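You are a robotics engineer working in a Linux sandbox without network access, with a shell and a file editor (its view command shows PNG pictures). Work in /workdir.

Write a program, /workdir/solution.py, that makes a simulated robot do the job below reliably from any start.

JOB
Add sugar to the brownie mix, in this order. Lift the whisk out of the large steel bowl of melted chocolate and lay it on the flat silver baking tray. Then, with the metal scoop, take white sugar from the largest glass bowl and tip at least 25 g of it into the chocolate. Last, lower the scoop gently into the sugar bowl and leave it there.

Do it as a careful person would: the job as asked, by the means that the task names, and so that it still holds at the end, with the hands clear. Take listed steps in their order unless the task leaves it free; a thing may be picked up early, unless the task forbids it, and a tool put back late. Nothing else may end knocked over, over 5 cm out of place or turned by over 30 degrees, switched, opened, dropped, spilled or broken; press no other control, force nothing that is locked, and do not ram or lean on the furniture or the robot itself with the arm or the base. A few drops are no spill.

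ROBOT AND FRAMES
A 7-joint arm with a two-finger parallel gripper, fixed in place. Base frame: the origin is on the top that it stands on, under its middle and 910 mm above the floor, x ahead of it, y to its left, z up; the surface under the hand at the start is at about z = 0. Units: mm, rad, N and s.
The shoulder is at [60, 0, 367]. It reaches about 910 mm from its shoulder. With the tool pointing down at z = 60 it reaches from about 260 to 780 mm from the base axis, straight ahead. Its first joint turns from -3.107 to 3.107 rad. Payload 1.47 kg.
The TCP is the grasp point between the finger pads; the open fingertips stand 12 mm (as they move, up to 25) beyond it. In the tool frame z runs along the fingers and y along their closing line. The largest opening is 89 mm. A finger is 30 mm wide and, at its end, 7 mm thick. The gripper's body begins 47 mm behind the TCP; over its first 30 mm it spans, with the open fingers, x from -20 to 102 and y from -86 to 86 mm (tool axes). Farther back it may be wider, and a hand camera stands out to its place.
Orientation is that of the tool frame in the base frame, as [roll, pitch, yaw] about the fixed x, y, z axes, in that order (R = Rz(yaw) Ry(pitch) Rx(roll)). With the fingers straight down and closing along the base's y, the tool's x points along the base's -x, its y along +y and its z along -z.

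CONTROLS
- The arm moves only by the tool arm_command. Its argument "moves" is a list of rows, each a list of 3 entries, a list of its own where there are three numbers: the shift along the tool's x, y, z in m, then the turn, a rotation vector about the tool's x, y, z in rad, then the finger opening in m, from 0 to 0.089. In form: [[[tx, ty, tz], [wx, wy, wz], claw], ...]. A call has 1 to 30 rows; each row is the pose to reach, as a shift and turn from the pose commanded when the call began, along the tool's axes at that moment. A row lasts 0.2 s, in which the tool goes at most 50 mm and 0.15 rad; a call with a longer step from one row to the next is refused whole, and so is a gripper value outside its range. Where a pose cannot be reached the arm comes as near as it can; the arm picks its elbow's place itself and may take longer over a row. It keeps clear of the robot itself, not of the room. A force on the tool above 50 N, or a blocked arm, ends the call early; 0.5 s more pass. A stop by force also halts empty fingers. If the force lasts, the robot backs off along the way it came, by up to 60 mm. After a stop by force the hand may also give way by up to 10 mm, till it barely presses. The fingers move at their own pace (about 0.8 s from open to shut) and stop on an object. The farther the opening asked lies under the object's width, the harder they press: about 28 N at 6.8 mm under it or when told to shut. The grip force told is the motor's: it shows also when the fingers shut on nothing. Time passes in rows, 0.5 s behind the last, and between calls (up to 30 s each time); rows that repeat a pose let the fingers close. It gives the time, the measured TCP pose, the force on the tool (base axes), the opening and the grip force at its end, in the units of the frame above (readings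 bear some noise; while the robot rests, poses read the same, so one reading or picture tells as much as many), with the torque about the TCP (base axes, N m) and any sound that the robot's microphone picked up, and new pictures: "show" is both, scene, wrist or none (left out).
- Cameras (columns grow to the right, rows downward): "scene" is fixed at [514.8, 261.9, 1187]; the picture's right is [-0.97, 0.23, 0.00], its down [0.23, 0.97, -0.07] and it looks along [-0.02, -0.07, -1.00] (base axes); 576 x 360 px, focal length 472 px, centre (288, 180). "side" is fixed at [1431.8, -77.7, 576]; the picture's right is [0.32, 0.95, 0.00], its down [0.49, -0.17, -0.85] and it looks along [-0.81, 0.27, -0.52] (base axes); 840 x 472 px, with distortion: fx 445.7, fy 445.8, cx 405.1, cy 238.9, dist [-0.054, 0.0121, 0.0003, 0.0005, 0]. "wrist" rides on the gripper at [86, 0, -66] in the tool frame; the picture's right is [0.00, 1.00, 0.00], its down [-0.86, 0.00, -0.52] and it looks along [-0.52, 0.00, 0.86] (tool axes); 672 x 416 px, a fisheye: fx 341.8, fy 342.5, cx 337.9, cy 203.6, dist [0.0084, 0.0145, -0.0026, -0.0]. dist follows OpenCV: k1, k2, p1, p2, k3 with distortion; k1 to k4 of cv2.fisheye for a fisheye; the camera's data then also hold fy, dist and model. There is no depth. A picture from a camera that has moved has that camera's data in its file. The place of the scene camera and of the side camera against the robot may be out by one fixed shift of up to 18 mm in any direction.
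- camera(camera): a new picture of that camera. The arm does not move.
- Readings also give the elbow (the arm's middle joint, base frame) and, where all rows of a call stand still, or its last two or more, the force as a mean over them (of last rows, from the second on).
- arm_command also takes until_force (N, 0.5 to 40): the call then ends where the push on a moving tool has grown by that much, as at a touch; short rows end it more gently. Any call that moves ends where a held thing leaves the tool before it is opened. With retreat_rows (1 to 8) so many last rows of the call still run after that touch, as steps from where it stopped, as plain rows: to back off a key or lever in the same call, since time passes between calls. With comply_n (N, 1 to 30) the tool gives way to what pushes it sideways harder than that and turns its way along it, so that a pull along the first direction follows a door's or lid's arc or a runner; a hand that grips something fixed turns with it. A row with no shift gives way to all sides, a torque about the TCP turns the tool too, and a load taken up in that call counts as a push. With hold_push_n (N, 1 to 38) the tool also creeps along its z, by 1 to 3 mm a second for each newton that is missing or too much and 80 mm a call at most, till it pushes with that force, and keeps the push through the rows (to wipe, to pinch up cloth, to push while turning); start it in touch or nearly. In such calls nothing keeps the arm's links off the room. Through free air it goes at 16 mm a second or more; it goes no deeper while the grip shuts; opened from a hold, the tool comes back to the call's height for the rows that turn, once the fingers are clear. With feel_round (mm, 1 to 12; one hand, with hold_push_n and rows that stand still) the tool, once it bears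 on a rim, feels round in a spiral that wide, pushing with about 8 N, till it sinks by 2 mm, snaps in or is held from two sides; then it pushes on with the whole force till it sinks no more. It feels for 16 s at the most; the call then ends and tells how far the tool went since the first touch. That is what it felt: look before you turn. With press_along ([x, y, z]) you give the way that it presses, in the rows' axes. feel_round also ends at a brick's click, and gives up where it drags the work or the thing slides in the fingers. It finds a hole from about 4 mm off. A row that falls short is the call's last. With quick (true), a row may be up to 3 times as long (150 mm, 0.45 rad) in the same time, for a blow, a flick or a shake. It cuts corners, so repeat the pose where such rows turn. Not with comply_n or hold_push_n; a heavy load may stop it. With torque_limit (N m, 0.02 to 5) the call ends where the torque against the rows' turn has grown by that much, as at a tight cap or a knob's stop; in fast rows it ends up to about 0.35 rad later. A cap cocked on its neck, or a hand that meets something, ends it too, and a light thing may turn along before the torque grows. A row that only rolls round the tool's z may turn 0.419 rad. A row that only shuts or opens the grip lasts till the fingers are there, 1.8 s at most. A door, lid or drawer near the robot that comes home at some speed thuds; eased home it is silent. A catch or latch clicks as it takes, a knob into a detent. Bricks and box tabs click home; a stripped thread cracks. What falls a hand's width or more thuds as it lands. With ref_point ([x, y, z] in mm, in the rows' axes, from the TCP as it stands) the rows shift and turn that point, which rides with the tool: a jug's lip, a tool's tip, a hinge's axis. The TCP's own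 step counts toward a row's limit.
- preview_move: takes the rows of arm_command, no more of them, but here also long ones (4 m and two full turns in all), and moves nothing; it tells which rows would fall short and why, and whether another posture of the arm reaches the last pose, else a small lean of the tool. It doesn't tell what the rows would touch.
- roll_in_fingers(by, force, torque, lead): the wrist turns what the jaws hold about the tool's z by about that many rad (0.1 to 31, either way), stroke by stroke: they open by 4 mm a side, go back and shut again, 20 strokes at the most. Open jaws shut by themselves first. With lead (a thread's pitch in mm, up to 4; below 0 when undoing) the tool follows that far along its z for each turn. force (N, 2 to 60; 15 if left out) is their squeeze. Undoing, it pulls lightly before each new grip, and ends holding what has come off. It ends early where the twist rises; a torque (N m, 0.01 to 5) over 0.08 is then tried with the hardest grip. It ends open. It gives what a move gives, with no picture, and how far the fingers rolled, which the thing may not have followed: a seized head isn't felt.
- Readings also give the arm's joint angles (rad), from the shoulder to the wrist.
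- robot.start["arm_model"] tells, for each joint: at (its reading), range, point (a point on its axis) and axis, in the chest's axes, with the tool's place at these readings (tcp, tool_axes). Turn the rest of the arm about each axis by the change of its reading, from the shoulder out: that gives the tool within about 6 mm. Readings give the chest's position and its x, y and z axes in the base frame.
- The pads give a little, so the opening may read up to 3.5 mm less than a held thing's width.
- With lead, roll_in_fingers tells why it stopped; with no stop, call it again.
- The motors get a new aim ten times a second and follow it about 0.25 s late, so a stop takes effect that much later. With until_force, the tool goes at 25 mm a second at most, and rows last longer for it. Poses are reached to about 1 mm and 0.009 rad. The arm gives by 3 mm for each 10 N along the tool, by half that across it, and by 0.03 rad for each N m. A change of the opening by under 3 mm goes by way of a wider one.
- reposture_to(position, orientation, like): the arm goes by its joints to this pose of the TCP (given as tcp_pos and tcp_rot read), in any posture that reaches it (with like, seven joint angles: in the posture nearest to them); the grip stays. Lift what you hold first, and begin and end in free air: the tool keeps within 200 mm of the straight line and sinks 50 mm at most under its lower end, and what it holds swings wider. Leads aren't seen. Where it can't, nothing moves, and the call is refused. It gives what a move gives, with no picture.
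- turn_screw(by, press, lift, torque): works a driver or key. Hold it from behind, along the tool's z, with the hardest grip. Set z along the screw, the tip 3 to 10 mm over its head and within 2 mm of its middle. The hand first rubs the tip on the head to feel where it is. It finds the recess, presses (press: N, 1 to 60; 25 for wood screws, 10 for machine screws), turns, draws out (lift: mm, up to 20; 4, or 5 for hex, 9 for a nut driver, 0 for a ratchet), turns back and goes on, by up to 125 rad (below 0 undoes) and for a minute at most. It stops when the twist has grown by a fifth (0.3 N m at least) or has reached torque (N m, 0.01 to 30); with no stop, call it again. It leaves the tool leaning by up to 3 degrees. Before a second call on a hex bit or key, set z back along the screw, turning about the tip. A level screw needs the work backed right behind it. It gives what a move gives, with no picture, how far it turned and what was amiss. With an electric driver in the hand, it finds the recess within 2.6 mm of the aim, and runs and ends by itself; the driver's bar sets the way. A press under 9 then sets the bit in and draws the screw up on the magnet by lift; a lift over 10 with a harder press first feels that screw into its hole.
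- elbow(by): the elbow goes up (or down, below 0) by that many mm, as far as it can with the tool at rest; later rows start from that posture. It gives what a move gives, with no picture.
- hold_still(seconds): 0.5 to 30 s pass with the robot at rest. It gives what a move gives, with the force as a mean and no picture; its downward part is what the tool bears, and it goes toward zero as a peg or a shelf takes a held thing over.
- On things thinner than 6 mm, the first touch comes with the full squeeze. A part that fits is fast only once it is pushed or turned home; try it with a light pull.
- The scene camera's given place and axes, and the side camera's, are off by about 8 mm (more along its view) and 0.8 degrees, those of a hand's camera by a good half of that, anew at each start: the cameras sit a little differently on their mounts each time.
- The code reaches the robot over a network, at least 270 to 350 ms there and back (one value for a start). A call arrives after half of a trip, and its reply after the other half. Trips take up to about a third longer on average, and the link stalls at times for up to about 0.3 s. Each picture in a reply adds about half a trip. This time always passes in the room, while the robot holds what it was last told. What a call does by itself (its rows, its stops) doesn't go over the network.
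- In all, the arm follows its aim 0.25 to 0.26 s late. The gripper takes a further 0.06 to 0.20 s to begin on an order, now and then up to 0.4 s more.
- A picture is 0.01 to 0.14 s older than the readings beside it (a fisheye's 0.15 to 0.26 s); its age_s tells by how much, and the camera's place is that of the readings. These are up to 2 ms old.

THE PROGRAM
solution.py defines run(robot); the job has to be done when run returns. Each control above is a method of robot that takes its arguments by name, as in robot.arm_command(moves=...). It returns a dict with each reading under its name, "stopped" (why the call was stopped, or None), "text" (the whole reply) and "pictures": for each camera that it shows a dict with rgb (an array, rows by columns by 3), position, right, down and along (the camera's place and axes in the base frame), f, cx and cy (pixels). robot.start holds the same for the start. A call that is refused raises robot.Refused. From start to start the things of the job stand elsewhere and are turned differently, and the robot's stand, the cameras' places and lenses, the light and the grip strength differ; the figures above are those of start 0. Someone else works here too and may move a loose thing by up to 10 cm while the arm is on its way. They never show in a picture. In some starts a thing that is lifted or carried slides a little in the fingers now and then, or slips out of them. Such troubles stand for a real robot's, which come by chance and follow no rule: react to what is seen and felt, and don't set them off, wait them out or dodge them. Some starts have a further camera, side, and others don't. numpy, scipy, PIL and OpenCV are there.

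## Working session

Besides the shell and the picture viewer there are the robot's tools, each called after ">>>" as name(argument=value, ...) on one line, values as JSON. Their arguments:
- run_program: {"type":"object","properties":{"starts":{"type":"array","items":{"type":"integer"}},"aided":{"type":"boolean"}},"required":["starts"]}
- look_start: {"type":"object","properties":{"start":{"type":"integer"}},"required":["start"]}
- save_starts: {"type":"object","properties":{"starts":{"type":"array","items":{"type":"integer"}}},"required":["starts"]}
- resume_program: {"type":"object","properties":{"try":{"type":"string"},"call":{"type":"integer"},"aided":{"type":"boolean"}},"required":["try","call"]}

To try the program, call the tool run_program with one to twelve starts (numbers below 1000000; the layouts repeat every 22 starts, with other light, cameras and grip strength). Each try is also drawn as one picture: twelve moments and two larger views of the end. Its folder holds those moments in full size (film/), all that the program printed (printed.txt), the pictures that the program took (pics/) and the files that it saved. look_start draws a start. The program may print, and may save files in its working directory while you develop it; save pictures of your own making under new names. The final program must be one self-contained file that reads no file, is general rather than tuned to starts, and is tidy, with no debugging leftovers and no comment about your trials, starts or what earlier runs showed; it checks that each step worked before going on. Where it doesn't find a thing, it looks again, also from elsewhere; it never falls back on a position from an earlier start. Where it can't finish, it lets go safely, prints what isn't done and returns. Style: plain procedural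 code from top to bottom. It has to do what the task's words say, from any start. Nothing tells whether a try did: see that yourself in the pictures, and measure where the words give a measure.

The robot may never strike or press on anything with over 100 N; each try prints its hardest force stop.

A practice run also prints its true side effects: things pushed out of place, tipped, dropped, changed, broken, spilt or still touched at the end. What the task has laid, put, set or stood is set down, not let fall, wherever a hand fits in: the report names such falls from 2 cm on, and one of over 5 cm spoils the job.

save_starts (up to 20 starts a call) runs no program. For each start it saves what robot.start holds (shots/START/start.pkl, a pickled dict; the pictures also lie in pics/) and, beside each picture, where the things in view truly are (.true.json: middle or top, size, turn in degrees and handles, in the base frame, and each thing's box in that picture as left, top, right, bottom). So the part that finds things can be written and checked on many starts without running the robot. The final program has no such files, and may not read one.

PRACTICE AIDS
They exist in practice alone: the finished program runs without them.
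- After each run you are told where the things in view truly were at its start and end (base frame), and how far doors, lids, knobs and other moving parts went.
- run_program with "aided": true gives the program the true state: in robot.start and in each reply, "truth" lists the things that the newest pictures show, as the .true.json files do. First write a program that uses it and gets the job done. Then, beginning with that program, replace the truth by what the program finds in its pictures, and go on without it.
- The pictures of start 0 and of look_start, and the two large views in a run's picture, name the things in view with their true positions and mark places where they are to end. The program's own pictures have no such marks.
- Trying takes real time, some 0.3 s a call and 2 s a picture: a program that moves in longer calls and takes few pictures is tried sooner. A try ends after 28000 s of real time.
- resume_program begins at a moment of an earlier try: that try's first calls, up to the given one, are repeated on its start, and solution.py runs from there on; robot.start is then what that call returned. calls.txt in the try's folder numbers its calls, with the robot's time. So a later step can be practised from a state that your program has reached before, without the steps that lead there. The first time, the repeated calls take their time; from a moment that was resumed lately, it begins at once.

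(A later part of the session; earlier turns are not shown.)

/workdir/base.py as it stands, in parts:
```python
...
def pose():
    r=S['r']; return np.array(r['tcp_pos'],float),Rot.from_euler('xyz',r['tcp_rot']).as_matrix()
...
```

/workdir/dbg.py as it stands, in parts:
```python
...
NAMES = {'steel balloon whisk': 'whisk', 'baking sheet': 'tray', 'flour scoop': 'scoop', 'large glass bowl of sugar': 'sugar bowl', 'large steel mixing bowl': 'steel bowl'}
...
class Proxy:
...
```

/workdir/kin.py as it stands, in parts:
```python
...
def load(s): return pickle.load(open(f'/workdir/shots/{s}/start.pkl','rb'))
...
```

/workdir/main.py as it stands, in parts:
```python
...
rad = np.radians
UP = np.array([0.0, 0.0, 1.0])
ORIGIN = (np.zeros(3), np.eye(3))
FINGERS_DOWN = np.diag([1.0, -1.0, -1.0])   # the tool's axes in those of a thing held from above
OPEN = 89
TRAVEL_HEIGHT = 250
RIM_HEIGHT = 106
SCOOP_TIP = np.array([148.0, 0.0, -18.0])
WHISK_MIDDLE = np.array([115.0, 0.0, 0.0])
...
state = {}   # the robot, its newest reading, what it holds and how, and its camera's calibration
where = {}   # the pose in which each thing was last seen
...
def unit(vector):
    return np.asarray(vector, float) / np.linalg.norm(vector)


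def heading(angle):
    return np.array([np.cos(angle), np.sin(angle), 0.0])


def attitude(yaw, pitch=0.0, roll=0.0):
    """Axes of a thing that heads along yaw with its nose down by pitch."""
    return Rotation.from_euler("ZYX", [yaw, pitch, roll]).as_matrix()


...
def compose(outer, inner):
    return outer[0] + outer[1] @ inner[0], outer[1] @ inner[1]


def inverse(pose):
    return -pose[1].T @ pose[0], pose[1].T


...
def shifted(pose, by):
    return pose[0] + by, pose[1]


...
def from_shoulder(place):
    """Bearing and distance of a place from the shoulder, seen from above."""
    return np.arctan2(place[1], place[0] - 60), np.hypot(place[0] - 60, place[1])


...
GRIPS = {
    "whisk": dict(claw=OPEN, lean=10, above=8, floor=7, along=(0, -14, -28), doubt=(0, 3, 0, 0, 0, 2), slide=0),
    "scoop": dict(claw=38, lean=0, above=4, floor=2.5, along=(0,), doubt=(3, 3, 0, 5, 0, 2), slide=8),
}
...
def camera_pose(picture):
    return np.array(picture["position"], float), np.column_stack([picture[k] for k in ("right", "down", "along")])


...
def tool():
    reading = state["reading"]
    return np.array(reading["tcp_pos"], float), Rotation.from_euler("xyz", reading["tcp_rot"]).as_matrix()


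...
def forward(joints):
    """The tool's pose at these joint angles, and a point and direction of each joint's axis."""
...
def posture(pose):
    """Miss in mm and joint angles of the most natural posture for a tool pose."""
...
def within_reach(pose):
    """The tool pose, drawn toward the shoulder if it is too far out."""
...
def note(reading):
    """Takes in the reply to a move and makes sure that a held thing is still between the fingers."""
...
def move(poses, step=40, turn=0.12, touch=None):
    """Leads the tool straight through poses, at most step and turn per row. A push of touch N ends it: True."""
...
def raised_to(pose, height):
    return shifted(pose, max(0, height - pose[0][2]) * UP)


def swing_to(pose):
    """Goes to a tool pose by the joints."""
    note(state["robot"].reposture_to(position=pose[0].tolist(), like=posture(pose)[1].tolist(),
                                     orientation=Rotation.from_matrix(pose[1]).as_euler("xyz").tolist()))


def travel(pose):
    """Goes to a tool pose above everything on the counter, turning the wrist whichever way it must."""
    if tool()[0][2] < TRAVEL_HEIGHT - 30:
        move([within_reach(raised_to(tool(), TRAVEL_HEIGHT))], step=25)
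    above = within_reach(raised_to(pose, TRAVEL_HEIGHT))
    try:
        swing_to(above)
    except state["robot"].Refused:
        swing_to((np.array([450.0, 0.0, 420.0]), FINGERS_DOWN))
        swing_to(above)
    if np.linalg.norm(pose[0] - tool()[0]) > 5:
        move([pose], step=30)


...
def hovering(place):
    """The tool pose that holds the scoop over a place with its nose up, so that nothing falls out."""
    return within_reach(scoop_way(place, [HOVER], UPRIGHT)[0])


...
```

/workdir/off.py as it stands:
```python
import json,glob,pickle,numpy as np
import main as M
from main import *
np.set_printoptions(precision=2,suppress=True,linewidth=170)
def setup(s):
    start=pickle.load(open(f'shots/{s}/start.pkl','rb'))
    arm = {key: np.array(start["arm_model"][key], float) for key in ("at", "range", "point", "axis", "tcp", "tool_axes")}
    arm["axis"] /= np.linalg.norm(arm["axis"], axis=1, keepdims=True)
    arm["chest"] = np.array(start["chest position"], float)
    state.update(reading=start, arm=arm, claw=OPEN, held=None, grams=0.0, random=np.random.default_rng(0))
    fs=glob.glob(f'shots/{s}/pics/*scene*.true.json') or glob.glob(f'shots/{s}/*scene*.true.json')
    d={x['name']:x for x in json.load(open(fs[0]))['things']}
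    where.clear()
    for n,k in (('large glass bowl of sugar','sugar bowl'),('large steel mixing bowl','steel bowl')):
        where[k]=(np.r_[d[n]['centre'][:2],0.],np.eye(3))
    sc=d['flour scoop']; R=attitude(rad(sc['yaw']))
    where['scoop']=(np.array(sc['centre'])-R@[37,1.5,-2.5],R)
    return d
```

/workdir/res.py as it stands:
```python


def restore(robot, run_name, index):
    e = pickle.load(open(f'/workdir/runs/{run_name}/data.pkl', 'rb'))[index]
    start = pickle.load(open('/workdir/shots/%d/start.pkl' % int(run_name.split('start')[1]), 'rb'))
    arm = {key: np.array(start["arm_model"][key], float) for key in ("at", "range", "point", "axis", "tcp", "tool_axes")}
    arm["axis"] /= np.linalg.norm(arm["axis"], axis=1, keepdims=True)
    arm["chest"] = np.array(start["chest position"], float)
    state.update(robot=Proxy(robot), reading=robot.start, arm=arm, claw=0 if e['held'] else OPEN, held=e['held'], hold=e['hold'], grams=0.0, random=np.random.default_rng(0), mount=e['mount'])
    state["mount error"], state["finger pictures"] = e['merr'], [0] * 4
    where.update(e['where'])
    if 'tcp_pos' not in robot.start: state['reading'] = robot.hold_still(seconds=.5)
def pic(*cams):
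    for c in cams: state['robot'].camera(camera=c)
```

>>> run_program(starts=[100,101,102,103,104,105,106,107,108,109,110,111])

```text
start 100: the program ran to its end; ended at 230 s after 90 calls; force stops 0; side effects: none; picture: runs/028_start100/film.png
truly, at the start (base frame, mm): steel balloon whisk middle [723.0, 279.0, 90.0], turned 140.0 degrees; baking sheet top [876.0, 30.0, 4.0], turned 0.0 degrees; flour scoop middle [476.0, -29.0, 21.0], turned 96.0 degrees; large glass bowl of sugar middle [373.0, 289.0, 53.0], turned -180.0 degrees; large steel mixing bowl middle [672.0, 333.0, 53.0], turned 0.0 degrees; sugar bowl top [373.0, 289.0, 5.0], turned -180.0 degrees
truly, at the end (base frame, mm): steel balloon whisk middle [874.0, 21.0, 28.0], turned 24.0 degrees; baking sheet top [876.0, 30.0, 4.0], turned 0.0 degrees; flour scoop middle [350.0, 320.0, 78.0], turned 132.0 degrees; large glass bowl of sugar middle [373.0, 289.0, 53.0], turned 180.0 degrees; large steel mixing bowl middle [672.0, 333.0, 53.0], turned 0.0 degrees; sugar bowl top [373.0, 289.0, 5.0], turned 180.0 degrees; small glass bowl of cocoa middle [401.0, 635.0, 28.0], turned 0.0 degrees; glass bowl of flour middle [206.0, 620.0, 43.0], turned 0.0 degrees; egg middle [560.0, 631.0, 39.0], turned -1.0 degrees; egg middle [620.0, 631.0, 39.0], turned 1.0 degrees
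Done: about 61 g of sugar went into the chocolate.

start 101: the program ran to its end; ended at 235 s after 93 calls; force stops 0; side effects: none; picture: runs/028_start101/film.png
truly, at the start (base frame, mm): steel balloon whisk middle [643.0, 229.0, 90.0], turned 140.0 degrees; baking sheet top [797.0, -20.0, 4.0], turned 0.0 degrees; flour scoop middle [419.0, -87.0, 21.0], turned 74.0 degrees; large glass bowl of sugar middle [274.0, 215.0, 53.0], turned -76.0 degrees; large steel mixing bowl middle [592.0, 283.0, 53.0], turned 0.0 degrees; sugar bowl top [274.0, 215.0, 5.0], turned -76.0 degrees
truly, at the end (base frame, mm): steel balloon whisk middle [795.0, -19.0, 29.0], turned 26.0 degrees; baking sheet top [797.0, -20.0, 4.0], turned 0.0 degrees; flour scoop middle [251.0, 245.0, 78.0], turned 134.0 degrees; large glass bowl of sugar middle [274.0, 215.0, 53.0], turned -76.0 degrees; large steel mixing bowl middle [592.0, 283.0, 53.0], turned 0.0 degrees; sugar bowl top [274.0, 215.0, 5.0], turned -76.0 degrees; small glass bowl of cocoa middle [322.0, 585.0, 28.0], turned 0.0 degrees; glass bowl of flour middle [127.0, 570.0, 43.0], turned 0.0 degrees
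truly, parts that move: top left bench unit drawer slides from 0 (shut) to 475 (open) mm: 0 at the start, 0 to 0 on the way, 0 at the end; left bench cupboard door turns from 0 (shut) to 108 (open) degrees: 0 at the start, 0 to 0 on the way, 0 at the end; stand mixer beater turns from 0 (shut) to 180 (open) degrees: 0 at the start, 0 to 0 on the way, 0 at the end; stand mixer head turns from 0 (shut) to 50 (open) degrees: -0 at the start, -0 to -0 on the way, -0 at the end; stand mixer speed dial turns from 0 (shut) to 120 (open) degrees: 0 at the start, 0 to 0 on the way, 0 at the end
Done: about 60 g of sugar went into the chocolate.

start 102: the program ran to its end; ended at 275 s after 111 calls; force stops 0; side effects: none; picture: runs/028_start102/film.png
truly, at the start (base frame, mm): steel balloon whisk middle [648.0, 279.0, 90.0], turned 140.0 degrees; baking sheet top [802.0, 30.0, 4.0], turned 0.0 degrees; flour scoop middle [331.0, -36.0, 21.0], turned -52.0 degrees; large glass bowl of sugar middle [272.0, 243.0, 53.0], turned -93.0 degrees; large steel mixing bowl middle [597.0, 333.0, 53.0], turned 0.0 degrees; sugar bowl top [272.0, 243.0, 5.0], turned -93.0 degrees
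truly, at the end (base frame, mm): steel balloon whisk middle [806.0, 17.0, 28.0], turned 22.0 degrees; baking sheet top [802.0, 30.0, 4.0], turned 0.0 degrees; flour scoop middle [247.0, 273.0, 77.0], turned 138.0 degrees; large glass bowl of sugar middle [272.0, 244.0, 53.0], turned -94.0 degrees; large steel mixing bowl middle [597.0, 333.0, 53.0], turned 0.0 degrees; sugar bowl top [272.0, 244.0, 5.0], turned -94.0 degrees; small glass bowl of cocoa middle [327.0, 635.0, 28.0], turned 0.0 degrees; glass bowl of flour middle [132.0, 620.0, 43.0], turned 0.0 degrees
truly, parts that move: right bench cupboard door turns from 0 (shut) to 108 (open) degrees: 0 at the start, 0 to 0 on the way, 0 at the end; top left bench unit drawer slides from 0 (shut) to 475 (open) mm: 0 at the start, 0 to 0 on the way, 0 at the end; stand mixer beater turns from 0 (shut) to 180 (open) degrees: 0 at the start, 0 to 0 on the way, 0 at the end; stand mixer head turns from 0 (shut) to 50 (open) degrees: -0 at the start, -0 to -0 on the way, -0 at the end
Trouble: the scoop is no longer where it was
Done: about 59 g of sugar went into the chocolate.

start 103: the program ran to its end; ended at 242 s after 95 calls; force stops 0; side effects: none; picture: runs/028_start103/film.png
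truly, at the start (base frame, mm): steel balloon whisk middle [696.0, 245.0, 90.0], turned 140.0 degrees; baking sheet top [845.0, -66.0, 4.0], turned 2.0 degrees; flour scoop middle [373.0, 3.0, 21.0], turned -179.0 degrees; large glass bowl of sugar middle [329.0, 269.0, 53.0], turned 177.0 degrees; large steel mixing bowl middle [645.0, 299.0, 53.0], turned 0.0 degrees; sugar bowl top [329.0, 269.0, 5.0], turned 177.0 degrees; glass bowl of flour middle [180.0, 586.0, 43.0], turned 0.0 degrees; stand mixer speed dial middle [-47.0, 640.0, 288.0], turned to 0.0 degrees (shut 0.0, open 120.0); stand mixer head middle [-120.0, 566.0, 286.0], turned to -0.0 degrees (shut 0.0, open 50.0); stand mixer beater middle [-120.0, 485.0, 131.0], turned to 0.0 degrees (shut 0.0, open 180.0); small glass bowl of cocoa middle [375.0, 601.0, 28.0], turned 0.0 degrees; stand mixer plug middle [65.0, 738.0, 180.0], turned 0.0 degrees; mixer bowl middle [-102.0, 485.0, 116.0], turned 0.0 degrees
truly, at the end (base frame, mm): steel balloon whisk middle [842.0, -66.0, 29.0], turned 28.0 degrees; baking sheet top [845.0, -66.0, 4.0], turned 2.0 degrees; flour scoop middle [306.0, 299.0, 79.0], turned 135.0 degrees; large glass bowl of sugar middle [329.0, 269.0, 53.0], turned 177.0 degrees; large steel mixing bowl middle [645.0, 299.0, 53.0], turned 0.0 degrees; sugar bowl top [329.0, 269.0, 5.0], turned 177.0 degrees; small glass bowl of cocoa middle [375.0, 601.0, 28.0], turned 0.0 degrees; glass bowl of flour middle [180.0, 586.0, 43.0], turned 0.0 degrees; egg middle [560.0, 581.0, 39.0], turned -1.0 degrees; egg middle [620.0, 581.0, 39.0], turned 1.0 degrees; egg middle [560.0, 640.0, 39.0], turned 0.0 degrees
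truly, parts that move: stand mixer speed dial turns from 0 (shut) to 120 (open) degrees: 0 at the start, 0 to 0 on the way, 0 at the end; stand mixer head turns from 0 (shut) to 50 (open) degrees: -0 at the start, -0 to -0 on the way, -0 at the end; stand mixer beater turns from 0 (shut) to 180 (open) degrees: 0 at the start, 0 to 0 on the way, 0 at the end; right bench cupboard door turns from 0 (shut) to 108 (open) degrees: 0 at the start, 0 to 0 on the way, 0 at the end; top left bench unit drawer slides from 0 (shut) to 475 (open) mm: 0 at the start, 0 to 0 on the way, 0 at the end; second left bench unit drawer slides from 0 (shut) to 475 (open) mm: 0 at the start, 0 to 0 on the way, 0 at the end
Done: about 66 g of sugar went into the chocolate.

start 104: the program ran to its end; ended at 238 s after 93 calls; force stops 0; side effects: none; picture: runs/028_start104/film.png
truly, at the start (base frame, mm): steel balloon whisk middle [705.0, 229.0, 90.0], turned 140.0 degrees; baking sheet top [858.0, -20.0, 4.0], turned 0.0 degrees; flour scoop middle [500.0, -9.0, 21.0], turned 179.0 degrees; large glass bowl of sugar middle [328.0, 263.0, 53.0], turned -169.0 degrees; large steel mixing bowl middle [654.0, 283.0, 53.0], turned 0.0 degrees; sugar bowl top [328.0, 263.0, 5.0], turned -169.0 degrees
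truly, at the end (base frame, mm): steel balloon whisk middle [856.0, -23.0, 29.0], turned 26.0 degrees; baking sheet top [858.0, -20.0, 4.0], turned 0.0 degrees; flour scoop middle [304.0, 289.0, 78.0], turned 134.0 degrees; large glass bowl of sugar middle [328.0, 263.0, 53.0], turned -169.0 degrees; large steel mixing bowl middle [654.0, 283.0, 53.0], turned 0.0 degrees; sugar bowl top [328.0, 263.0, 5.0], turned -169.0 degrees; glass bowl of flour middle [188.0, 570.0, 43.0], turned 0.0 degrees; small glass bowl of cocoa middle [383.0, 585.0, 28.0], turned 0.0 degrees; stand mixer beater middle [-70.0, 485.0, 131.0], turned to 0.0 degrees (shut 0.0, open 180.0); mixer bowl middle [-52.0, 485.0, 116.0], turned 0.0 degrees; egg middle [610.0, 581.0, 39.0], turned -1.0 degrees
truly, parts that move: right bench cupboard door turns from 0 (shut) to 108 (open) degrees: 0 at the start, 0 to 0 on the way, 0 at the end; top left bench unit drawer slides from 0 (shut) to 475 (open) mm: 0 at the start, 0 to 0 on the way, 0 at the end; stand mixer beater turns from 0 (shut) to 180 (open) degrees: 0 at the start, 0 to 0 on the way, 0 at the end; stand mixer speed dial turns from 0 (shut) to 120 (open) degrees: 0 at the start, 0 to 0 on the way, 0 at the end; stand mixer head turns from 0 (shut) to 50 (open) degrees: -0 at the start, -0 to -0 on the way, -0 at the end
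Done: about 61 g of sugar went into the chocolate.

start 105: the program ran to its end; ended at 276 s after 112 calls; force stops 0; side effects: none; picture: runs/028_start105/film.png
truly, at the start (base frame, mm): steel balloon whisk middle [729.0, 279.0, 90.0], turned 140.0 degrees; baking sheet top [883.0, 30.0, 4.0], turned 0.0 degrees; flour scoop middle [434.0, -14.0, 21.0], turned -39.0 degrees; large glass bowl of sugar middle [272.0, 302.0, 53.0], turned -96.0 degrees; large steel mixing bowl middle [678.0, 333.0, 53.0], turned 0.0 degrees; sugar bowl top [272.0, 302.0, 5.0], turned -96.0 degrees
truly, at the end (base frame, mm): steel balloon whisk middle [885.0, 30.0, 29.0], turned 26.0 degrees; baking sheet top [883.0, 30.0, 4.0], turned 0.0 degrees; flour scoop middle [244.0, 320.0, 76.0], turned 144.0 degrees; large glass bowl of sugar middle [272.0, 302.0, 53.0], turned -96.0 degrees; large steel mixing bowl middle [678.0, 333.0, 53.0], turned 0.0 degrees; sugar bowl top [272.0, 302.0, 5.0], turned -96.0 degrees; glass bowl of flour middle [213.0, 620.0, 43.0], turned 0.0 degrees; small glass bowl of cocoa middle [408.0, 635.0, 28.0], turned 0.0 degrees; stand mixer beater middle [-120.0, 535.0, 131.0], turned to 0.0 degrees (shut 0.0, open 180.0); mixer bowl middle [-102.0, 535.0, 116.0], turned 0.0 degrees
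truly, parts that move: stand mixer beater turns from 0 (shut) to 180 (open) degrees: 0 at the start, 0 to 0 on the way, 0 at the end; stand mixer head turns from 0 (shut) to 50 (open) degrees: -0 at the start, -0 to -0 on the way, -0 at the end; stand mixer speed dial turns from 0 (shut) to 120 (open) degrees: 0 at the start, 0 to 0 on the way, 0 at the end; kitchen scale tare button slides from 0 (shut) to 2 (open) mm: -0 at the start, -0 to -0 on the way, -0 at the end
Trouble: the scoop is not in the fingers
Done: about 72 g of sugar went into the chocolate.

start 106: the program ran to its end; ended at 245 s after 93 calls; force stops 0; side effects: none; picture: runs/028_start106/film.png
truly, at the start (base frame, mm): steel balloon whisk middle [729.0, 279.0, 90.0], turned 140.0 degrees; baking sheet top [882.0, 30.0, 4.0], turned 0.0 degrees; flour scoop middle [413.0, 6.0, 21.0], turned -17.0 degrees; large glass bowl of sugar middle [297.0, 315.0, 53.0], turned -104.0 degrees; large steel mixing bowl middle [678.0, 333.0, 53.0], turned 0.0 degrees; sugar bowl top [297.0, 315.0, 5.0], turned -104.0 degrees
truly, at the end (base frame, mm): steel balloon whisk middle [884.0, 17.0, 28.0], turned 24.0 degrees; baking sheet top [882.0, 30.0, 4.0], turned 0.0 degrees; flour scoop middle [270.0, 340.0, 78.0], turned 142.0 degrees; large glass bowl of sugar middle [297.0, 315.0, 53.0], turned -104.0 degrees; large steel mixing bowl middle [678.0, 333.0, 53.0], turned 0.0 degrees; sugar bowl top [297.0, 315.0, 5.0], turned -104.0 degrees; glass bowl of flour middle [212.0, 620.0, 43.0], turned 0.0 degrees; small glass bowl of cocoa middle [407.0, 635.0, 28.0], turned 0.0 degrees; egg middle [560.0, 631.0, 39.0], turned -1.0 degrees
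truly, parts that move: right bench cupboard door turns from 0 (shut) to 108 (open) degrees: 0 at the start, 0 to 0 on the way, 0 at the end; left bench cupboard door turns from 0 (shut) to 108 (open) degrees: 0 at the start, 0 to 0 on the way, 0 at the end; stand mixer beater turns from 0 (shut) to 180 (open) degrees: 0 at the start, 0 to 0 on the way, 0 at the end; stand mixer speed dial turns from 0 (shut) to 120 (open) degrees: 0 at the start, 0 to 0 on the way, 0 at the end; top left bench unit drawer slides from 0 (shut) to 475 (open) mm: 0 at the start, 0 to 0 on the way, 0 at the end; kitchen scale tare button slides from 0 (shut) to 2 (open) mm: -0 at the start, -0 to -0 on the way, -0 at the end; stand mixer head turns from 0 (shut) to 50 (open) degrees: -0 at the start, -0 to -0 on the way, -0 at the end
Done: about 48 g of sugar went into the chocolate.

start 107: the program ran to its end; ended at 284 s after 114 calls; force stops 0; side effects: none; picture: runs/028_start107/film.png
truly, at the start (base frame, mm): steel balloon whisk middle [704.0, 279.0, 90.0], turned 140.0 degrees; baking sheet top [858.0, 30.0, 4.0], turned 0.0 degrees; flour scoop middle [495.0, 28.0, 21.0], turned 31.0 degrees; large glass bowl of sugar middle [307.0, 304.0, 53.0], turned -67.0 degrees; large steel mixing bowl middle [653.0, 333.0, 53.0], turned 0.0 degrees; sugar bowl top [307.0, 304.0, 5.0], turned -67.0 degrees
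truly, at the end (base frame, mm): steel balloon whisk middle [856.0, 34.0, 29.0], turned 27.0 degrees; baking sheet top [858.0, 30.0, 4.0], turned 0.0 degrees; flour scoop middle [279.0, 328.0, 79.0], turned 141.0 degrees; large glass bowl of sugar middle [307.0, 304.0, 53.0], turned -67.0 degrees; large steel mixing bowl middle [653.0, 333.0, 53.0], turned 0.0 degrees; sugar bowl top [307.0, 304.0, 5.0], turned -67.0 degrees; glass bowl of flour middle [188.0, 620.0, 43.0], turned 0.0 degrees; small glass bowl of cocoa middle [383.0, 635.0, 28.0], turned 0.0 degrees; stand mixer beater middle [-70.0, 535.0, 131.0], turned to 0.0 degrees (shut 0.0, open 180.0); mixer bowl middle [-52.0, 535.0, 116.0], turned 0.0 degrees; kitchen scale tare button middle [-45.0, 194.0, 19.0], slid to -0.0 (shut 0.0, open 2.0); stand mixer speed dial middle [3.0, 690.0, 288.0], turned to 0.0 degrees (shut 0.0, open 120.0); stand mixer head middle [-70.0, 616.0, 286.0], turned to -0.0 degrees (shut 0.0, open 50.0); kitchen scale middle [-100.0, 280.0, 9.0], turned 0.0 degrees; stand mixer plug middle [115.0, 788.0, 180.0], turned 0.0 degrees
truly, parts that move: right bench cupboard door turns from 0 (shut) to 108 (open) degrees: 0 at the start, 0 to 0 on the way, 0 at the end; left bench cupboard door turns from 0 (shut) to 108 (open) degrees: 0 at the start, 0 to 0 on the way, 0 at the end; stand mixer beater turns from 0 (shut) to 180 (open) degrees: 0 at the start, 0 to 0 on the way, 0 at the end; stand mixer head turns from 0 (shut) to 50 (open) degrees: -0 at the start, -0 to -0 on the way, -0 at the end; stand mixer speed dial turns from 0 (shut) to 120 (open) degrees: 0 at the start, 0 to 0 on the way, 0 at the end; top left bench unit drawer slides from 0 (shut) to 475 (open)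 mm: 0 at the start, 0 to 0 on the way, 0 at the end; kitchen scale tare button slides from 0 (shut) to 2 (open) mm: -0 at the start, -0 to -0 on the way, -0 at the end
Trouble: the whisk is not in the fingers
Done: about 61 g of sugar went into the chocolate.

start 108: the program ran to its end; ended at 249 s after 93 calls; force stops 0; side effects: spilled 5 ml or g; something was spilt; picture: runs/028_start108/film.png
truly, at the start (base frame, mm): steel balloon whisk middle [696.0, 241.0, 90.0], turned 140.0 degrees; baking sheet top [850.0, -8.0, 4.0], turned 0.0 degrees; flour scoop middle [436.0, -16.0, 21.0], turned -6.0 degrees; large glass bowl of sugar middle [350.0, 192.0, 53.0], turned 0.0 degrees; large steel mixing bowl middle [645.0, 295.0, 53.0], turned 0.0 degrees; sugar bowl top [350.0, 192.0, 5.0], turned 0.0 degrees
truly, at the end (base frame, mm): steel balloon whisk middle [847.0, -9.0, 29.0], turned 26.0 degrees; baking sheet top [850.0, -8.0, 4.0], turned 0.0 degrees; flour scoop middle [330.0, 225.0, 79.0], turned 122.0 degrees; large glass bowl of sugar middle [350.0, 192.0, 53.0], turned 0.0 degrees; large steel mixing bowl middle [645.0, 295.0, 53.0], turned 0.0 degrees; sugar bowl top [350.0, 192.0, 5.0], turned 0.0 degrees; small glass bowl of cocoa middle [375.0, 597.0, 28.0], turned 0.0 degrees; glass bowl of flour middle [180.0, 582.0, 43.0], turned 0.0 degrees
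truly, parts that move: right bench cupboard door turns from 0 (shut) to 108 (open) degrees: 0 at the start, 0 to 0 on the way, 0 at the end; left bench cupboard door turns from 0 (shut) to 108 (open) degrees: 0 at the start, 0 to 0 on the way, 0 at the end; top left bench unit drawer slides from 0 (shut) to 475 (open) mm: 0 at the start, 0 to 0 on the way, 0 at the end
Done: about 46 g of sugar went into the chocolate.

start 109: the program ran to its end; ended at 142 s after 84 calls; force stops 0; side effects: none; picture: runs/028_start109/film.png
truly, at the start (base frame, mm): steel balloon whisk middle [670.0, 279.0, 90.0], turned 140.0 degrees; baking sheet top [824.0, 30.0, 4.0], turned 0.0 degrees; flour scoop middle [357.0, -63.0, 21.0], turned -161.0 degrees; large glass bowl of sugar middle [265.0, 275.0, 53.0], turned 29.0 degrees; large steel mixing bowl middle [619.0, 333.0, 53.0], turned 0.0 degrees; sugar bowl top [265.0, 275.0, 5.0], turned 29.0 degrees
truly, at the end (base frame, mm): steel balloon whisk middle [821.0, 22.0, 29.0], turned 25.0 degrees; baking sheet top [824.0, 30.0, 4.0], turned 0.0 degrees; flour scoop middle [363.0, -63.0, 21.0], turned -161.0 degrees; large glass bowl of sugar middle [265.0, 275.0, 53.0], turned 29.0 degrees; large steel mixing bowl middle [619.0, 333.0, 53.0], turned 0.0 degrees; sugar bowl top [265.0, 275.0, 5.0], turned 29.0 degrees; top left bench unit drawer middle [35.0, 117.0, -131.0], slid to 0.0 (shut 0.0, open 475.0)
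truly, parts that move: right bench cupboard door turns from 0 (shut) to 108 (open) degrees: 0 at the start, 0 to 0 on the way, 0 at the end; top left bench unit drawer slides from 0 (shut) to 475 (open) mm: 0 at the start, 0 to 0 on the way, 0 at the end
Trouble: it found no way there; nothing moved
Trouble: it found no way there; nothing moved
Trouble: it found no way there; nothing moved
Trouble: it found no way there; nothing moved
Trouble: it found no way there; nothing moved
Trouble: it found no way there; nothing moved
Not done: tipping 25 g of sugar into the chocolate; leaving the scoop in the sugar bowl

start 110: the program ran to its end; ended at 272 s after 109 calls; force stops 0; side effects: spilled 6 ml or g; something was spilt; picture: runs/028_start110/film.png
truly, at the start (base frame, mm): steel balloon whisk middle [733.0, 229.0, 90.0], turned 140.0 degrees; baking sheet top [886.0, -20.0, 4.0], turned 0.0 degrees; flour scoop middle [381.0, -51.0, 21.0], turned 174.0 degrees; large glass bowl of sugar middle [278.0, 157.0, 53.0], turned 95.0 degrees; large steel mixing bowl middle [682.0, 283.0, 53.0], turned 0.0 degrees; sugar bowl top [278.0, 157.0, 5.0], turned 95.0 degrees; small glass bowl of cocoa middle [411.0, 585.0, 28.0], turned 0.0 degrees; egg middle [560.0, 581.0, 39.0], turned -1.0 degrees; glass bowl of flour middle [216.0, 570.0, 43.0], turned 0.0 degrees
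truly, at the end (base frame, mm): steel balloon whisk middle [885.0, -32.0, 28.0], turned 24.0 degrees; baking sheet top [886.0, -20.0, 4.0], turned 0.0 degrees; flour scoop middle [260.0, 191.0, 79.0], turned 125.0 degrees; large glass bowl of sugar middle [278.0, 157.0, 53.0], turned 95.0 degrees; large steel mixing bowl middle [682.0, 283.0, 53.0], turned 0.0 degrees; sugar bowl top [278.0, 157.0, 5.0], turned 95.0 degrees; glass bowl of flour middle [216.0, 570.0, 43.0], turned 0.0 degrees
truly, parts that move: right bench cupboard door turns from 0 (shut) to 108 (open) degrees: 0 at the start, 0 to 0 on the way, 0 at the end; top left bench unit drawer slides from 0 (shut) to 475 (open) mm: 0 at the start, 0 to 0 on the way, 0 at the end; stand mixer beater turns from 0 (shut) to 180 (open) degrees: 0 at the start, 0 to 0 on the way, 0 at the end
Trouble: the scoop is no longer where it was
Done: about 63 g of sugar went into the chocolate.

start 111: the program ran to its end; ended at 235 s after 93 calls; force stops 0; side effects: none; picture: runs/028_start111/film.png
truly, at the start (base frame, mm): steel balloon whisk middle [650.0, 279.0, 90.0], turned 140.0 degrees; baking sheet top [804.0, 30.0, 4.0], turned 0.0 degrees; flour scoop middle [471.0, -27.0, 21.0], turned 37.0 degrees; large glass bowl of sugar middle [271.0, 246.0, 53.0], turned -89.0 degrees; large steel mixing bowl middle [599.0, 333.0, 53.0], turned 0.0 degrees; sugar bowl top [271.0, 246.0, 5.0], turned -89.0 degrees
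truly, at the end (base frame, mm): steel balloon whisk middle [799.0, 29.0, 29.0], turned 26.0 degrees; baking sheet top [804.0, 30.0, 4.0], turned 0.0 degrees; flour scoop middle [244.0, 276.0, 79.0], turned 139.0 degrees; large glass bowl of sugar middle [271.0, 246.0, 53.0], turned -89.0 degrees; large steel mixing bowl middle [599.0, 333.0, 53.0], turned 0.0 degrees; sugar bowl top [271.0, 246.0, 5.0], turned -89.0 degrees; glass bowl of flour middle [134.0, 620.0, 43.0], turned 0.0 degrees; small glass bowl of cocoa middle [329.0, 635.0, 28.0], turned 0.0 degrees
truly, parts that move: right bench cupboard door turns from 0 (shut) to 108 (open) degrees: 0 at the start, 0 to 0 on the way, 0 at the end; left bench cupboard door turns from 0 (shut) to 108 (open) degrees: 0 at the start, 0 to 0 on the way, 0 at the end; top left bench unit drawer slides from 0 (shut) to 475 (open) mm: 0 at the start, 0 to 0 on the way, 0 at the end
Done: about 50 g of sugar went into the chocolate.
```

```bash
cd /workdir; ls runs/028_start108/ runs/028_start108/pics | tr '\n' ' '; python - <<'E'
import cv2,glob,numpy as np
ims=[]
for s in (108,110):
    fs=sorted(glob.glob(f'/workdir/runs/028_start{s}/film/*')); print(fs[-1],cv2.imread(fs[-1]).shape)
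    ims.append(np.hstack([cv2.imread(fs[0]),cv2.imread(fs[-1])]))
im=np.vstack(ims); cv2.imwrite('/tmp/a.png',cv2.resize(im,None,fx=1600/im.shape[1],fy=1600/im.shape[1],interpolation=cv2.INTER_CUBIC))
E
```

```text
runs/028_start108/: calls.txt film film.png pics printed.txt solution.py  runs/028_start108/pics: 000_scene.json 000_scene.png 000_side.json 000_side.png 000_wrist.json 000_wrist.png 003_wrist.json 003_wrist.png 005_wrist.json 005_wrist.png 008_wrist.json 008_wrist.png 010_wrist.json 010_wrist.png 014_wrist.json 014_wrist.png 016_wrist.json 016_wrist.png 019_wrist.json 019_wrist.png 028_wrist.json 028_wrist.png 040_wrist.json 040_wrist.png 042_wrist.json 042_wrist.png 045_wrist.json 045_wrist.png 047_wrist.json 047_wrist.png 053_wrist.json 053_wrist.png 055_wrist.json 055_wrist.png 058_wrist.json 058_wrist.png 063_wrist.json 063_wrist.png 068_wrist.json 068_wrist.png 070_wrist.json 070_wrist.png 073_wrist.json 073_wrist.png 075_wrist.json 075_wrist.png 076_wrist.json 076_wrist.png 085_wrist.json 085_wrist.png 087_wrist.json 087_wrist.png 090_wrist.json 090_wrist.png 092_wrist.json 092_wrist.png 093_wrist.json 093_wrist.png 101_wrist.json 101_wrist.png 103_wrist.json 103_wrist.png 107_wrist.json 107_wrist.png 110_wrist.json 110_wrist.png 111_wrist.json 111_wrist.png 118_wrist.json 118_wrist.png /workdir/runs/028_start108/film/11_249s.png (400, 640, 3)
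/workdir/runs/028_start110/film/11_272s.png (400, 640, 3)
```

View /tmp/a.png

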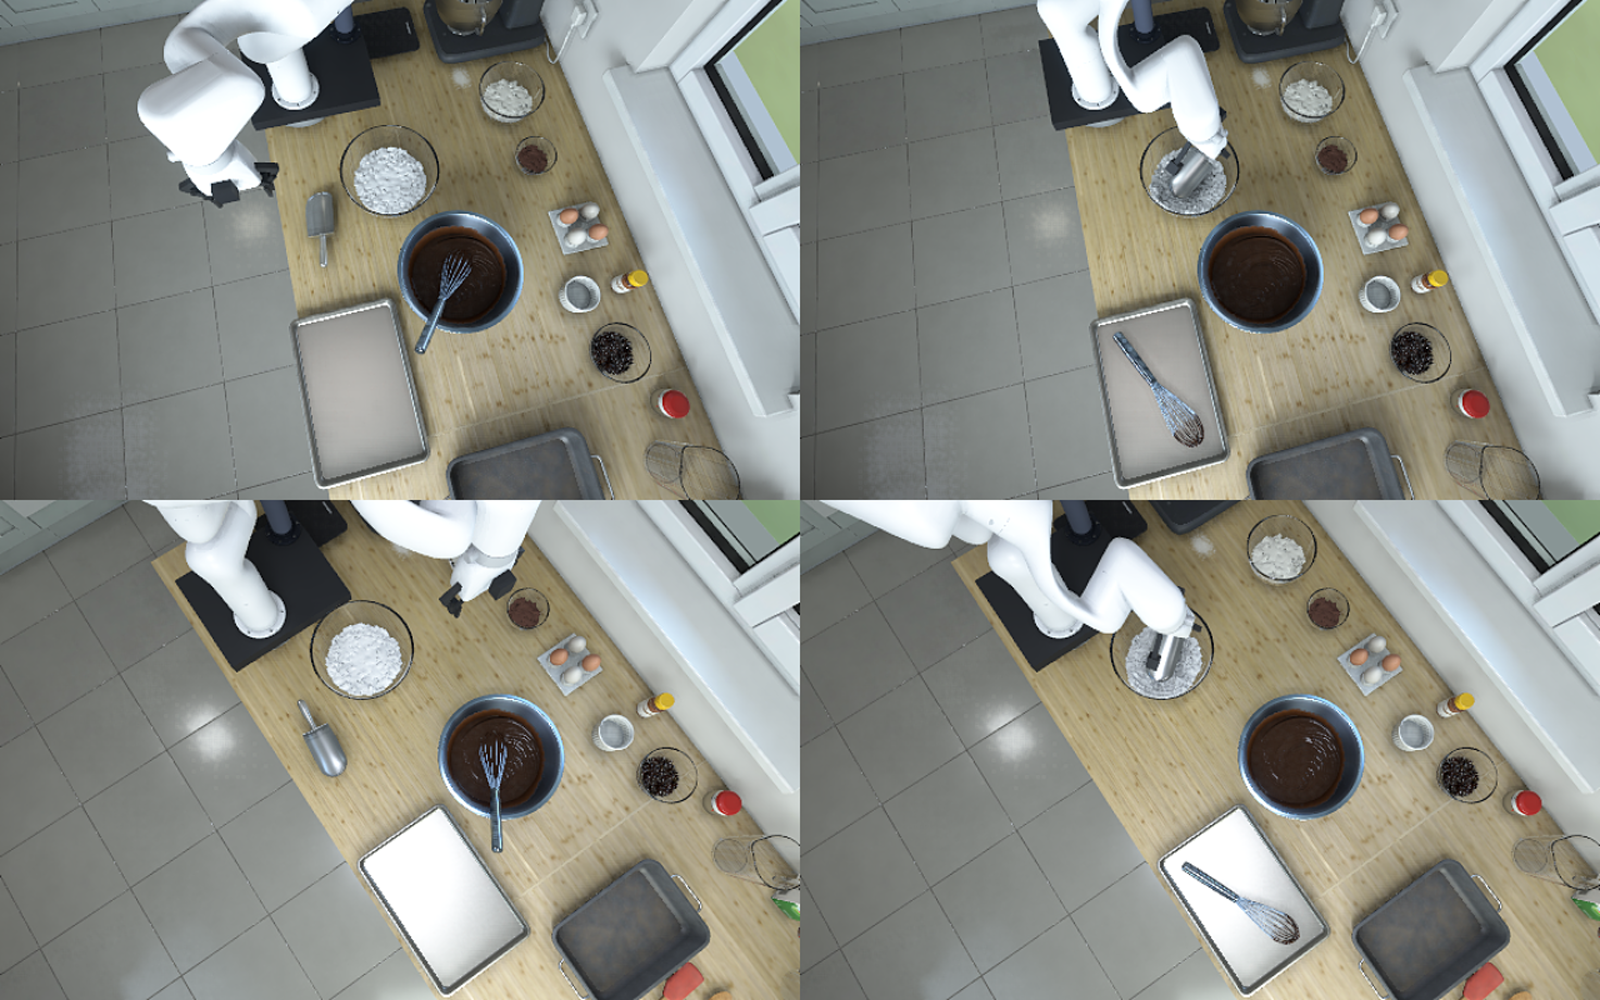

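```bash
cd /workdir; sed -n 36,84p runs/028_start109/calls.txt | tr '\n' ';'; python - <<'E'
import json,glob,numpy as np
for f in sorted(glob.glob('/workdir/runs/028_start109/pics/*wrist.json'))[11:]:
    j=json.load(open(f)); print(f[-14:],j['position'],np.round(j['right'],2),np.round(j['along'],2))
E
```

```text
36 78.1 s camera;37 81.0 s reposture_to;38 82.7 s arm_command;39 84.5 s arm_command;40 84.9 s camera;41 86.9 s arm_command;42 87.3 s camera;43 91.1 s arm_command;44 91.5 s camera;45 93.8 s arm_command;46 95.5 s arm_command;47 99.3 s arm_command;48 99.7 s camera;49 101.8 s arm_command;50 104.0 s hold_still;51 105.1 s arm_command;52 105.5 s camera;53 108.2 s hold_still;54 109.2 s arm_command;55 109.7 s camera;56 112.4 s hold_still;57 113.5 s arm_command;58 113.9 s camera;59 116.5 s hold_still;60 117.6 s arm_command;61 118.1 s camera;62 120.7 s hold_still;63 121.8 s arm_command;64 122.2 s camera;65 125.0 s hold_still;66 126.0 s arm_command;67 127.8 s arm_command;68 133.4 s arm_command;69 137.0 s arm_command;70 138.7 s arm_command;71 140.3 s arm_command;72 142.2 s arm_command;044_wrist.json [249.7, 259.0, 469.6] [ 0.81 -0.59 -0.  ] [ 0.  0. -1.]
047_wrist.json [349.6, -84.9, 469.9] [-0.28 -0.96 -0.  ] [ 0. -0. -1.]
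052_wrist.json [388.5, -52.4, 203.5] [ 0.33 -0.94  0.  ] [-0.49 -0.17 -0.86]
054_wrist.json [388.4, -54.1, 155.4] [ 0.34 -0.94 -0.  ] [-0.49 -0.17 -0.86]
057_wrist.json [389.2, -48.6, 94.1] [ 0.34 -0.94  0.06] [-0.47 -0.22 -0.86]
062_wrist.json [404.1, -38.9, 243.3] [ 0.32 -0.94  0.13] [-0.45 -0.27 -0.85]
069_wrist.json [404.3, -41.0, 315.9] [ 0.32 -0.94  0.13] [-0.45 -0.27 -0.85]
074_wrist.json [404.3, -41.0, 315.9] [ 0.32 -0.94  0.13] [-0.45 -0.27 -0.85]
080_wrist.json [404.3, -41.0, 315.9] [ 0.32 -0.94  0.13] [-0.45 -0.27 -0.85]
086_wrist.json [404.3, -41.0, 315.9] [ 0.32 -0.94  0.13] [-0.45 -0.27 -0.85]
091_wrist.json [404.3, -41.0, 315.9] [ 0.32 -0.94  0.13] [-0.45 -0.27 -0.85]
```

```bash
cd /workdir; cat >> res.py <<'E'
def blank(robot, s, held=None, roll=0):
    import json, glob
    start = pickle.load(open('/workdir/shots/%d/start.pkl' % (s % 22), 'rb'))
    arm = {key: np.array(start["arm_model"][key], float) for key in ("at", "range", "point", "axis", "tcp", "tool_axes")}
    arm["axis"] /= np.linalg.norm(arm["axis"], axis=1, keepdims=True)
    arm["chest"] = np.array(start["chest position"], float)
    state.update(robot=Proxy(robot), arm=arm, claw=0 if held else OPEN, held=held, hold=(np.array([0, 0, 4.]), FINGERS_DOWN @ attitude(0, 0, rad(roll))), grams=0.0, digs=0, tare=None, full=None, random=np.random.default_rng(0))
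    state['reading'] = start; state['mount'] = compose(inverse(tool()), camera_pose(start["pictures"]["wrist"]))
    state["mount error"], state["finger pictures"] = ORIGIN, [0] * 4
    state['reading'] = robot.hold_still(seconds=.5)
    d = {x['name']: x for x in json.load(open(glob.glob(f'/workdir/shots/{s % 22}/pics/*scene*.true.json')[0]))['things']}
    for n, k in NAMES.items():
        if k not in GRIPS: where[k] = (np.r_[d[n].get('centre', d[n].get('top'))[:2], 0.], np.eye(3))
E
ls shots/0 shots/0/pics; cat > x7.py <<'E'
def run(robot):
    blank(robot, 109, 'scoop', -7)
    np.set_printoptions(precision=2)
    print(np.array(state['reading']['joint angles']), tool()[0], posture(tool())[1])
    goal = within_reach(raised_to(hovering(where['sugar bowl'][0]), 250))
    print(posture(goal), posture((np.array([450., 0, 420]), FINGERS_DOWN)))
    def attempt(tag, pose, like=True):
        try:
            k = dict(like=posture(pose)[1].tolist()) if like else {}
            note(robot.reposture_to(position=pose[0].tolist(), orientation=Rotation.from_matrix(pose[1]).as_euler("xyz").tolist(), **k))
            print(tag, 'ok', np.array(state['reading']['joint angles'])); return True
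        except robot.Refused as e: print(tag, 'refused', e)
    attempt('goal', goal) or attempt('goal nolike', goal, False) or attempt('same', tool()) or attempt('out', shifted(tool(), np.array([80, 0, 60])))
    attempt('goal', goal)
E
cat main.py dbg.py res.py x7.py > solution.py
```

```text
shots/0:
pics
start.pkl

shots/0/pics:
000_scene.json
000_scene.png
000_scene.true.json
000_side.json
000_side.png
000_side.true.json
000_wrist.json
000_wrist.png
000_wrist.true.json
```

>>> resume_program(try="028_start109", call=49)

```text
start 109: the program ran to its end; ended at 105 s after 6 calls; force stops 0; side effects: scoop is still touched; picture: runs/029_start109/film.png
truly, at the start (base frame, mm): steel balloon whisk middle [670.0, 279.0, 90.0], turned 140.0 degrees; baking sheet top [824.0, 30.0, 4.0], turned 0.0 degrees; flour scoop middle [357.0, -63.0, 21.0], turned -161.0 degrees; large glass bowl of sugar middle [265.0, 275.0, 53.0], turned 29.0 degrees; large steel mixing bowl middle [619.0, 333.0, 53.0], turned 0.0 degrees; sugar bowl top [265.0, 275.0, 5.0], turned 29.0 degrees
truly, at the end (base frame, mm): steel balloon whisk middle [821.0, 22.0, 29.0], turned 25.0 degrees; baking sheet top [824.0, 30.0, 4.0], turned 0.0 degrees; flour scoop middle [360.0, -63.0, 243.0], turned -161.0 degrees; large glass bowl of sugar middle [265.0, 275.0, 53.0], turned 29.0 degrees; large steel mixing bowl middle [619.0, 333.0, 53.0], turned 0.0 degrees; sugar bowl top [265.0, 275.0, 5.0], turned 29.0 degrees
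truly, parts that move: right bench cupboard door turns from 0 (shut) to 108 (open) degrees: 0 at the start, 0 to 0 on the way, 0 at the end; top left bench unit drawer slides from 0 (shut) to 475 (open) mm: 0 at the start, 0 to 0 on the way, 0 at the end
[ 2.36  0.78 -2.54  2.85  0.39  0.92 -0.87] [325.7 -76.6 249.6] [-0.2  -0.66 -0.    2.87 -0.15  0.87 -0.45]
(np.float64(4.433846946615805e-13), array([ 1.25, -0.29,  0.  ,  2.59, -0.33,  0.88,  2.1 ])) (np.float64(2.332945511153502e-13), array([ 0.  , -0.3 ,  0.  ,  2.08, -0.  ,  1.36,  0.  ]))
goal refused it found no way there; nothing moved
goal nolike refused it found no way there; nothing moved
same refused it found no way there; nothing moved
out refused it found no way there; nothing moved
goal refused it found no way there; nothing moved
```

```bash
cd /workdir; python - <<'E'
s=open('main.py').read()
def rep(a,b,n=1):
    global s
    assert s.count(a)==n,(a,s.count(a))
    s=s.replace(a,b)
rep('''    except state["robot"].Refused:
        swing_to((np.array([450.0, 0.0, 420.0]), FINGERS_DOWN))
''','''    except state["robot"].Refused:
        bearing, distance = from_shoulder(tool()[0])
        move([shifted(tool(), (UPRIGHT_REACH - distance) * heading(bearing))], step=25)
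        swing_to((np.array([520.0, 0.0, 380.0]), FINGERS_DOWN))
''')
rep('''RIM_HEIGHT = 106
''','''UPRIGHT_REACH = 430                         # here the upper arm stands upright and can untwist on the spot
RIM_HEIGHT = 106
''')
open('main.py','w').write(s)
E
cat > x7.py <<'E'
def run(robot):
    blank(robot, 109, 'scoop', -7)
    np.set_printoptions(precision=2)
    global note
    n0 = note
    def note(r): n0(r); print(np.array(r['joint angles']), tool()[0], 'short' if 'reach' in r['text'] else '')
    travel(hovering(where['sugar bowl'][0]))
E
cat main.py dbg.py res.py x7.py > solution.py
```

```text
(no output)
```

>>> resume_program(try="028_start109", call=49)

```text
start 109: the program crashed; ended at 106 s after 4 calls; force stops 0; side effects: scoop is still touched; picture: runs/030_start109/film.png
truly, at the start (base frame, mm): steel balloon whisk middle [670.0, 279.0, 90.0], turned 140.0 degrees; baking sheet top [824.0, 30.0, 4.0], turned 0.0 degrees; flour scoop middle [357.0, -63.0, 21.0], turned -161.0 degrees; large glass bowl of sugar middle [265.0, 275.0, 53.0], turned 29.0 degrees; large steel mixing bowl middle [619.0, 333.0, 53.0], turned 0.0 degrees; sugar bowl top [265.0, 275.0, 5.0], turned 29.0 degrees
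truly, at the end (base frame, mm): steel balloon whisk middle [821.0, 22.0, 29.0], turned 25.0 degrees; baking sheet top [824.0, 30.0, 4.0], turned 0.0 degrees; flour scoop middle [508.0, -107.0, 242.0], turned -161.0 degrees; large glass bowl of sugar middle [265.0, 275.0, 53.0], turned 29.0 degrees; large steel mixing bowl middle [619.0, 333.0, 53.0], turned 0.0 degrees; sugar bowl top [265.0, 275.0, 5.0], turned 29.0 degrees
[ 1.94  0.12 -2.18  2.38 -0.01  0.76 -0.57] [ 473.9 -120.1  249.3] 
Traceback (most recent call last):
  File "solution.py", line 483, in travel
    swing_to(above)
    ~~~~~~~~^^^^^^^
  File "solution.py", line 473, in swing_to
    note(state["robot"].reposture_to(position=pose[0].tolist(), like=posture(pose)[1].tolist(),
         ~~~~~~~~~~~~~~~~~~~~~~~~~~~^^^^^^^^^^^^^^^^^^^^^^^^^^^^^^^^^^^^^^^^^^^^^^^^^^^^^^^^^^^
Refused: it found no way there; nothing moved

During handling of the above exception, another exception occurred:

Traceback (most recent call last):
  File "solution.py", line 1000, in run
    travel(hovering(where['sugar bowl'][0]))
    ~~~~~~^^^^^^^^^^^^^^^^^^^^^^^^^^^^^^^^^^
  File "solution.py", line 487, in travel
    swing_to((np.array([520.0, 0.0, 380.0]), FINGERS_DOWN))
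    ~~~~~~~~^^^^^^^^^^^^^^^^^^^^^^^^^^^^^^^^^^^^^^^^^^^^^^^
  File "solution.py", line 473, in swing_to
    note(state["robot"].reposture_to(position=pose[0].tolist(), like=posture(pose)[1].tolist(),
         ~~~~~~~~~~~~~~~~~~~~~~~~~~~^^^^^^^^^^^^^^^^^^^^^^^^^^^^^^^^^^^^^^^^^^^^^^^^^^^^^^^^^^^
Refused: it found no way there; nothing moved
```

```bash
cd /workdir; cat > x7.py <<'E'
def run(robot):
    blank(robot, 109, 'scoop', -7)
    np.set_printoptions(precision=2)
    J = lambda: np.array(state['reading']['joint angles'])
    def attempt(tag, pose, like=None):
        try:
            k = dict(like=list(map(float, like))) if like is not None else {}
            note(robot.reposture_to(position=pose[0].tolist(), orientation=Rotation.from_matrix(pose[1]).as_euler("xyz").tolist(), **k))
            print(tag, 'ok', J(), tool()[0]); return True
        except robot.Refused as e: print(tag, 'refused', e)
    attempt('same/own', tool(), J())
    attempt('up/own', shifted(tool(), 30 * UP), J())
    attempt('up/none', shifted(tool(), 30 * UP))
    bearing, distance = from_shoulder(tool()[0])
    move([shifted(tool(), (430 - distance) * heading(bearing))], step=25); print(J())
    attempt('same/own', tool(), J())
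    goal = posture(tool())[1]
    for k in (4, 3, 2, 1):
        q = J() + (goal - J()) / k
        attempt('step', forward(q)[0], q)
    g = within_reach(raised_to(hovering(where['sugar bowl'][0]), 250))
    attempt('goal', g, posture(g)[1])
E
cat main.py dbg.py res.py x7.py > solution.py
```

```text
(no output)
```

>>> resume_program(try="028_start109", call=49)

```text
start 109: the program ran to its end; ended at 119 s after 11 calls; force stops 0; side effects: scoop is still touched; picture: runs/031_start109/film.png
truly, at the start (base frame, mm): steel balloon whisk middle [670.0, 279.0, 90.0], turned 140.0 degrees; baking sheet top [824.0, 30.0, 4.0], turned 0.0 degrees; flour scoop middle [357.0, -63.0, 21.0], turned -161.0 degrees; large glass bowl of sugar middle [265.0, 275.0, 53.0], turned 29.0 degrees; large steel mixing bowl middle [619.0, 333.0, 53.0], turned 0.0 degrees; sugar bowl top [265.0, 275.0, 5.0], turned 29.0 degrees
truly, at the end (base frame, mm): steel balloon whisk middle [821.0, 22.0, 29.0], turned 25.0 degrees; baking sheet top [824.0, 30.0, 4.0], turned 0.0 degrees; flour scoop middle [246.0, 294.0, 252.0], turned 143.0 degrees; large glass bowl of sugar middle [265.0, 275.0, 53.0], turned 29.0 degrees; large steel mixing bowl middle [619.0, 333.0, 53.0], turned 0.0 degrees; sugar bowl top [265.0, 275.0, 5.0], turned 29.0 degrees; glass bowl of flour middle [154.0, 620.0, 43.0], turned 0.0 degrees; small glass bowl of cocoa middle [349.0, 635.0, 28.0], turned 0.0 degrees; stand mixer beater middle [-120.0, 535.0, 131.0], turned to 0.0 degrees (shut 0.0, open 180.0); mixer bowl middle [-102.0, 535.0, 116.0], turned 0.0 degrees; kitchen scale middle [-150.0, 280.0, 9.0], turned 0.0 degrees
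truly, parts that move: stand mixer beater turns from 0 (shut) to 180 (open) degrees: 0 at the start, 0 to 0 on the way, 0 at the end
same/own ok [ 2.31  0.8  -2.48  2.85  0.44  0.94 -0.91] [325.6 -76.8 249.4]
up/own refused it found no way there; nothing moved
up/none refused it found no way there; nothing moved
[ 1.82  0.14 -2.08  2.38  0.03  0.76 -0.61]
same/own ok [ 1.79  0.16 -2.04  2.38  0.05  0.76 -0.62] [ 472.7 -120.8  249.3]
step ok [ 1.31  0.08 -1.56  2.38 -0.03  0.76 -0.56] [ 462.2 -119.9  217.8]
step ok [ 0.8   0.03 -1.04  2.38 -0.07  0.76 -0.53] [ 461.4 -114.6  211.8]
step ok [ 0.34 -0.02 -0.59  2.38 -0.12  0.77 -0.49] [ 466.8 -114.2  225.8]
step ok [-0.2  -0.07 -0.04  2.38 -0.16  0.77 -0.46] [ 473.2 -120.9  250. ]
goal ok [ 1.19 -0.29  0.05  2.58 -0.31  0.88  2.08] [214.4 313.9 250.3]
```

```bash
cd /workdir; cat > t14.py <<'E'
from off import *
setup(21)
def path(a,b):
    A,B=forward(a)[0],forward(b)[0]; o=[]
    for t in np.linspace(0,1,9):
        p=forward(a+t*(b-a))[0]; d=unit(B[0]-A[0]+1e-6); s=np.clip((p[0]-A[0])@d,0,np.linalg.norm(B[0]-A[0]))
        o.append('%.0f/%.0f/%.0f'%(np.linalg.norm(p[0]-A[0]-s*d),p[0][2],np.degrees(np.arccos(-p[1][2,2]))))
    print(*o)
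park=posture((np.array([520.,0,380]),FINGERS_DOWN))[1]; print(park)
goal=np.array([1.25,-0.29,0,2.59,-0.33,0.88,2.1])
for a in ([1.94,0.12,-2.18,2.38,-0.01,0.76,-0.57],[2.36,0.78,-2.54,2.85,0.39,0.92,-0.87]):
    path(np.array(a),park); path(np.array(a),goal)
E
python t14.py
```

```text
[ 0.   -0.06  0.    1.96 -0.    1.25  0.  ]
0/249/7 11/249/6 20/253/5 27/262/4 29/277/3 27/297/2 21/323/2 11/351/1 0/380/nan
0/249/7 46/219/6 77/200/6 91/192/7 90/195/7 78/205/7 57/220/6 30/235/9 0/249/14
0/252/8 27/231/14 52/204/21 76/179/26 96/168/27 109/181/24 99/223/18 62/292/10 0/380/nan
0/252/8 48/206/17 90/165/27 122/133/32 138/116/34 134/118/30 108/142/22 62/188/14 0/249/14/workdir/t14.py:7: RuntimeWarning: invalid value encountered in arccos
  o.append('%.0f/%.0f/%.0f'%(np.linalg.norm(p[0]-A[0]-s*d),p[0][2],np.degrees(np.arccos(-p[1][2,2]))))
```

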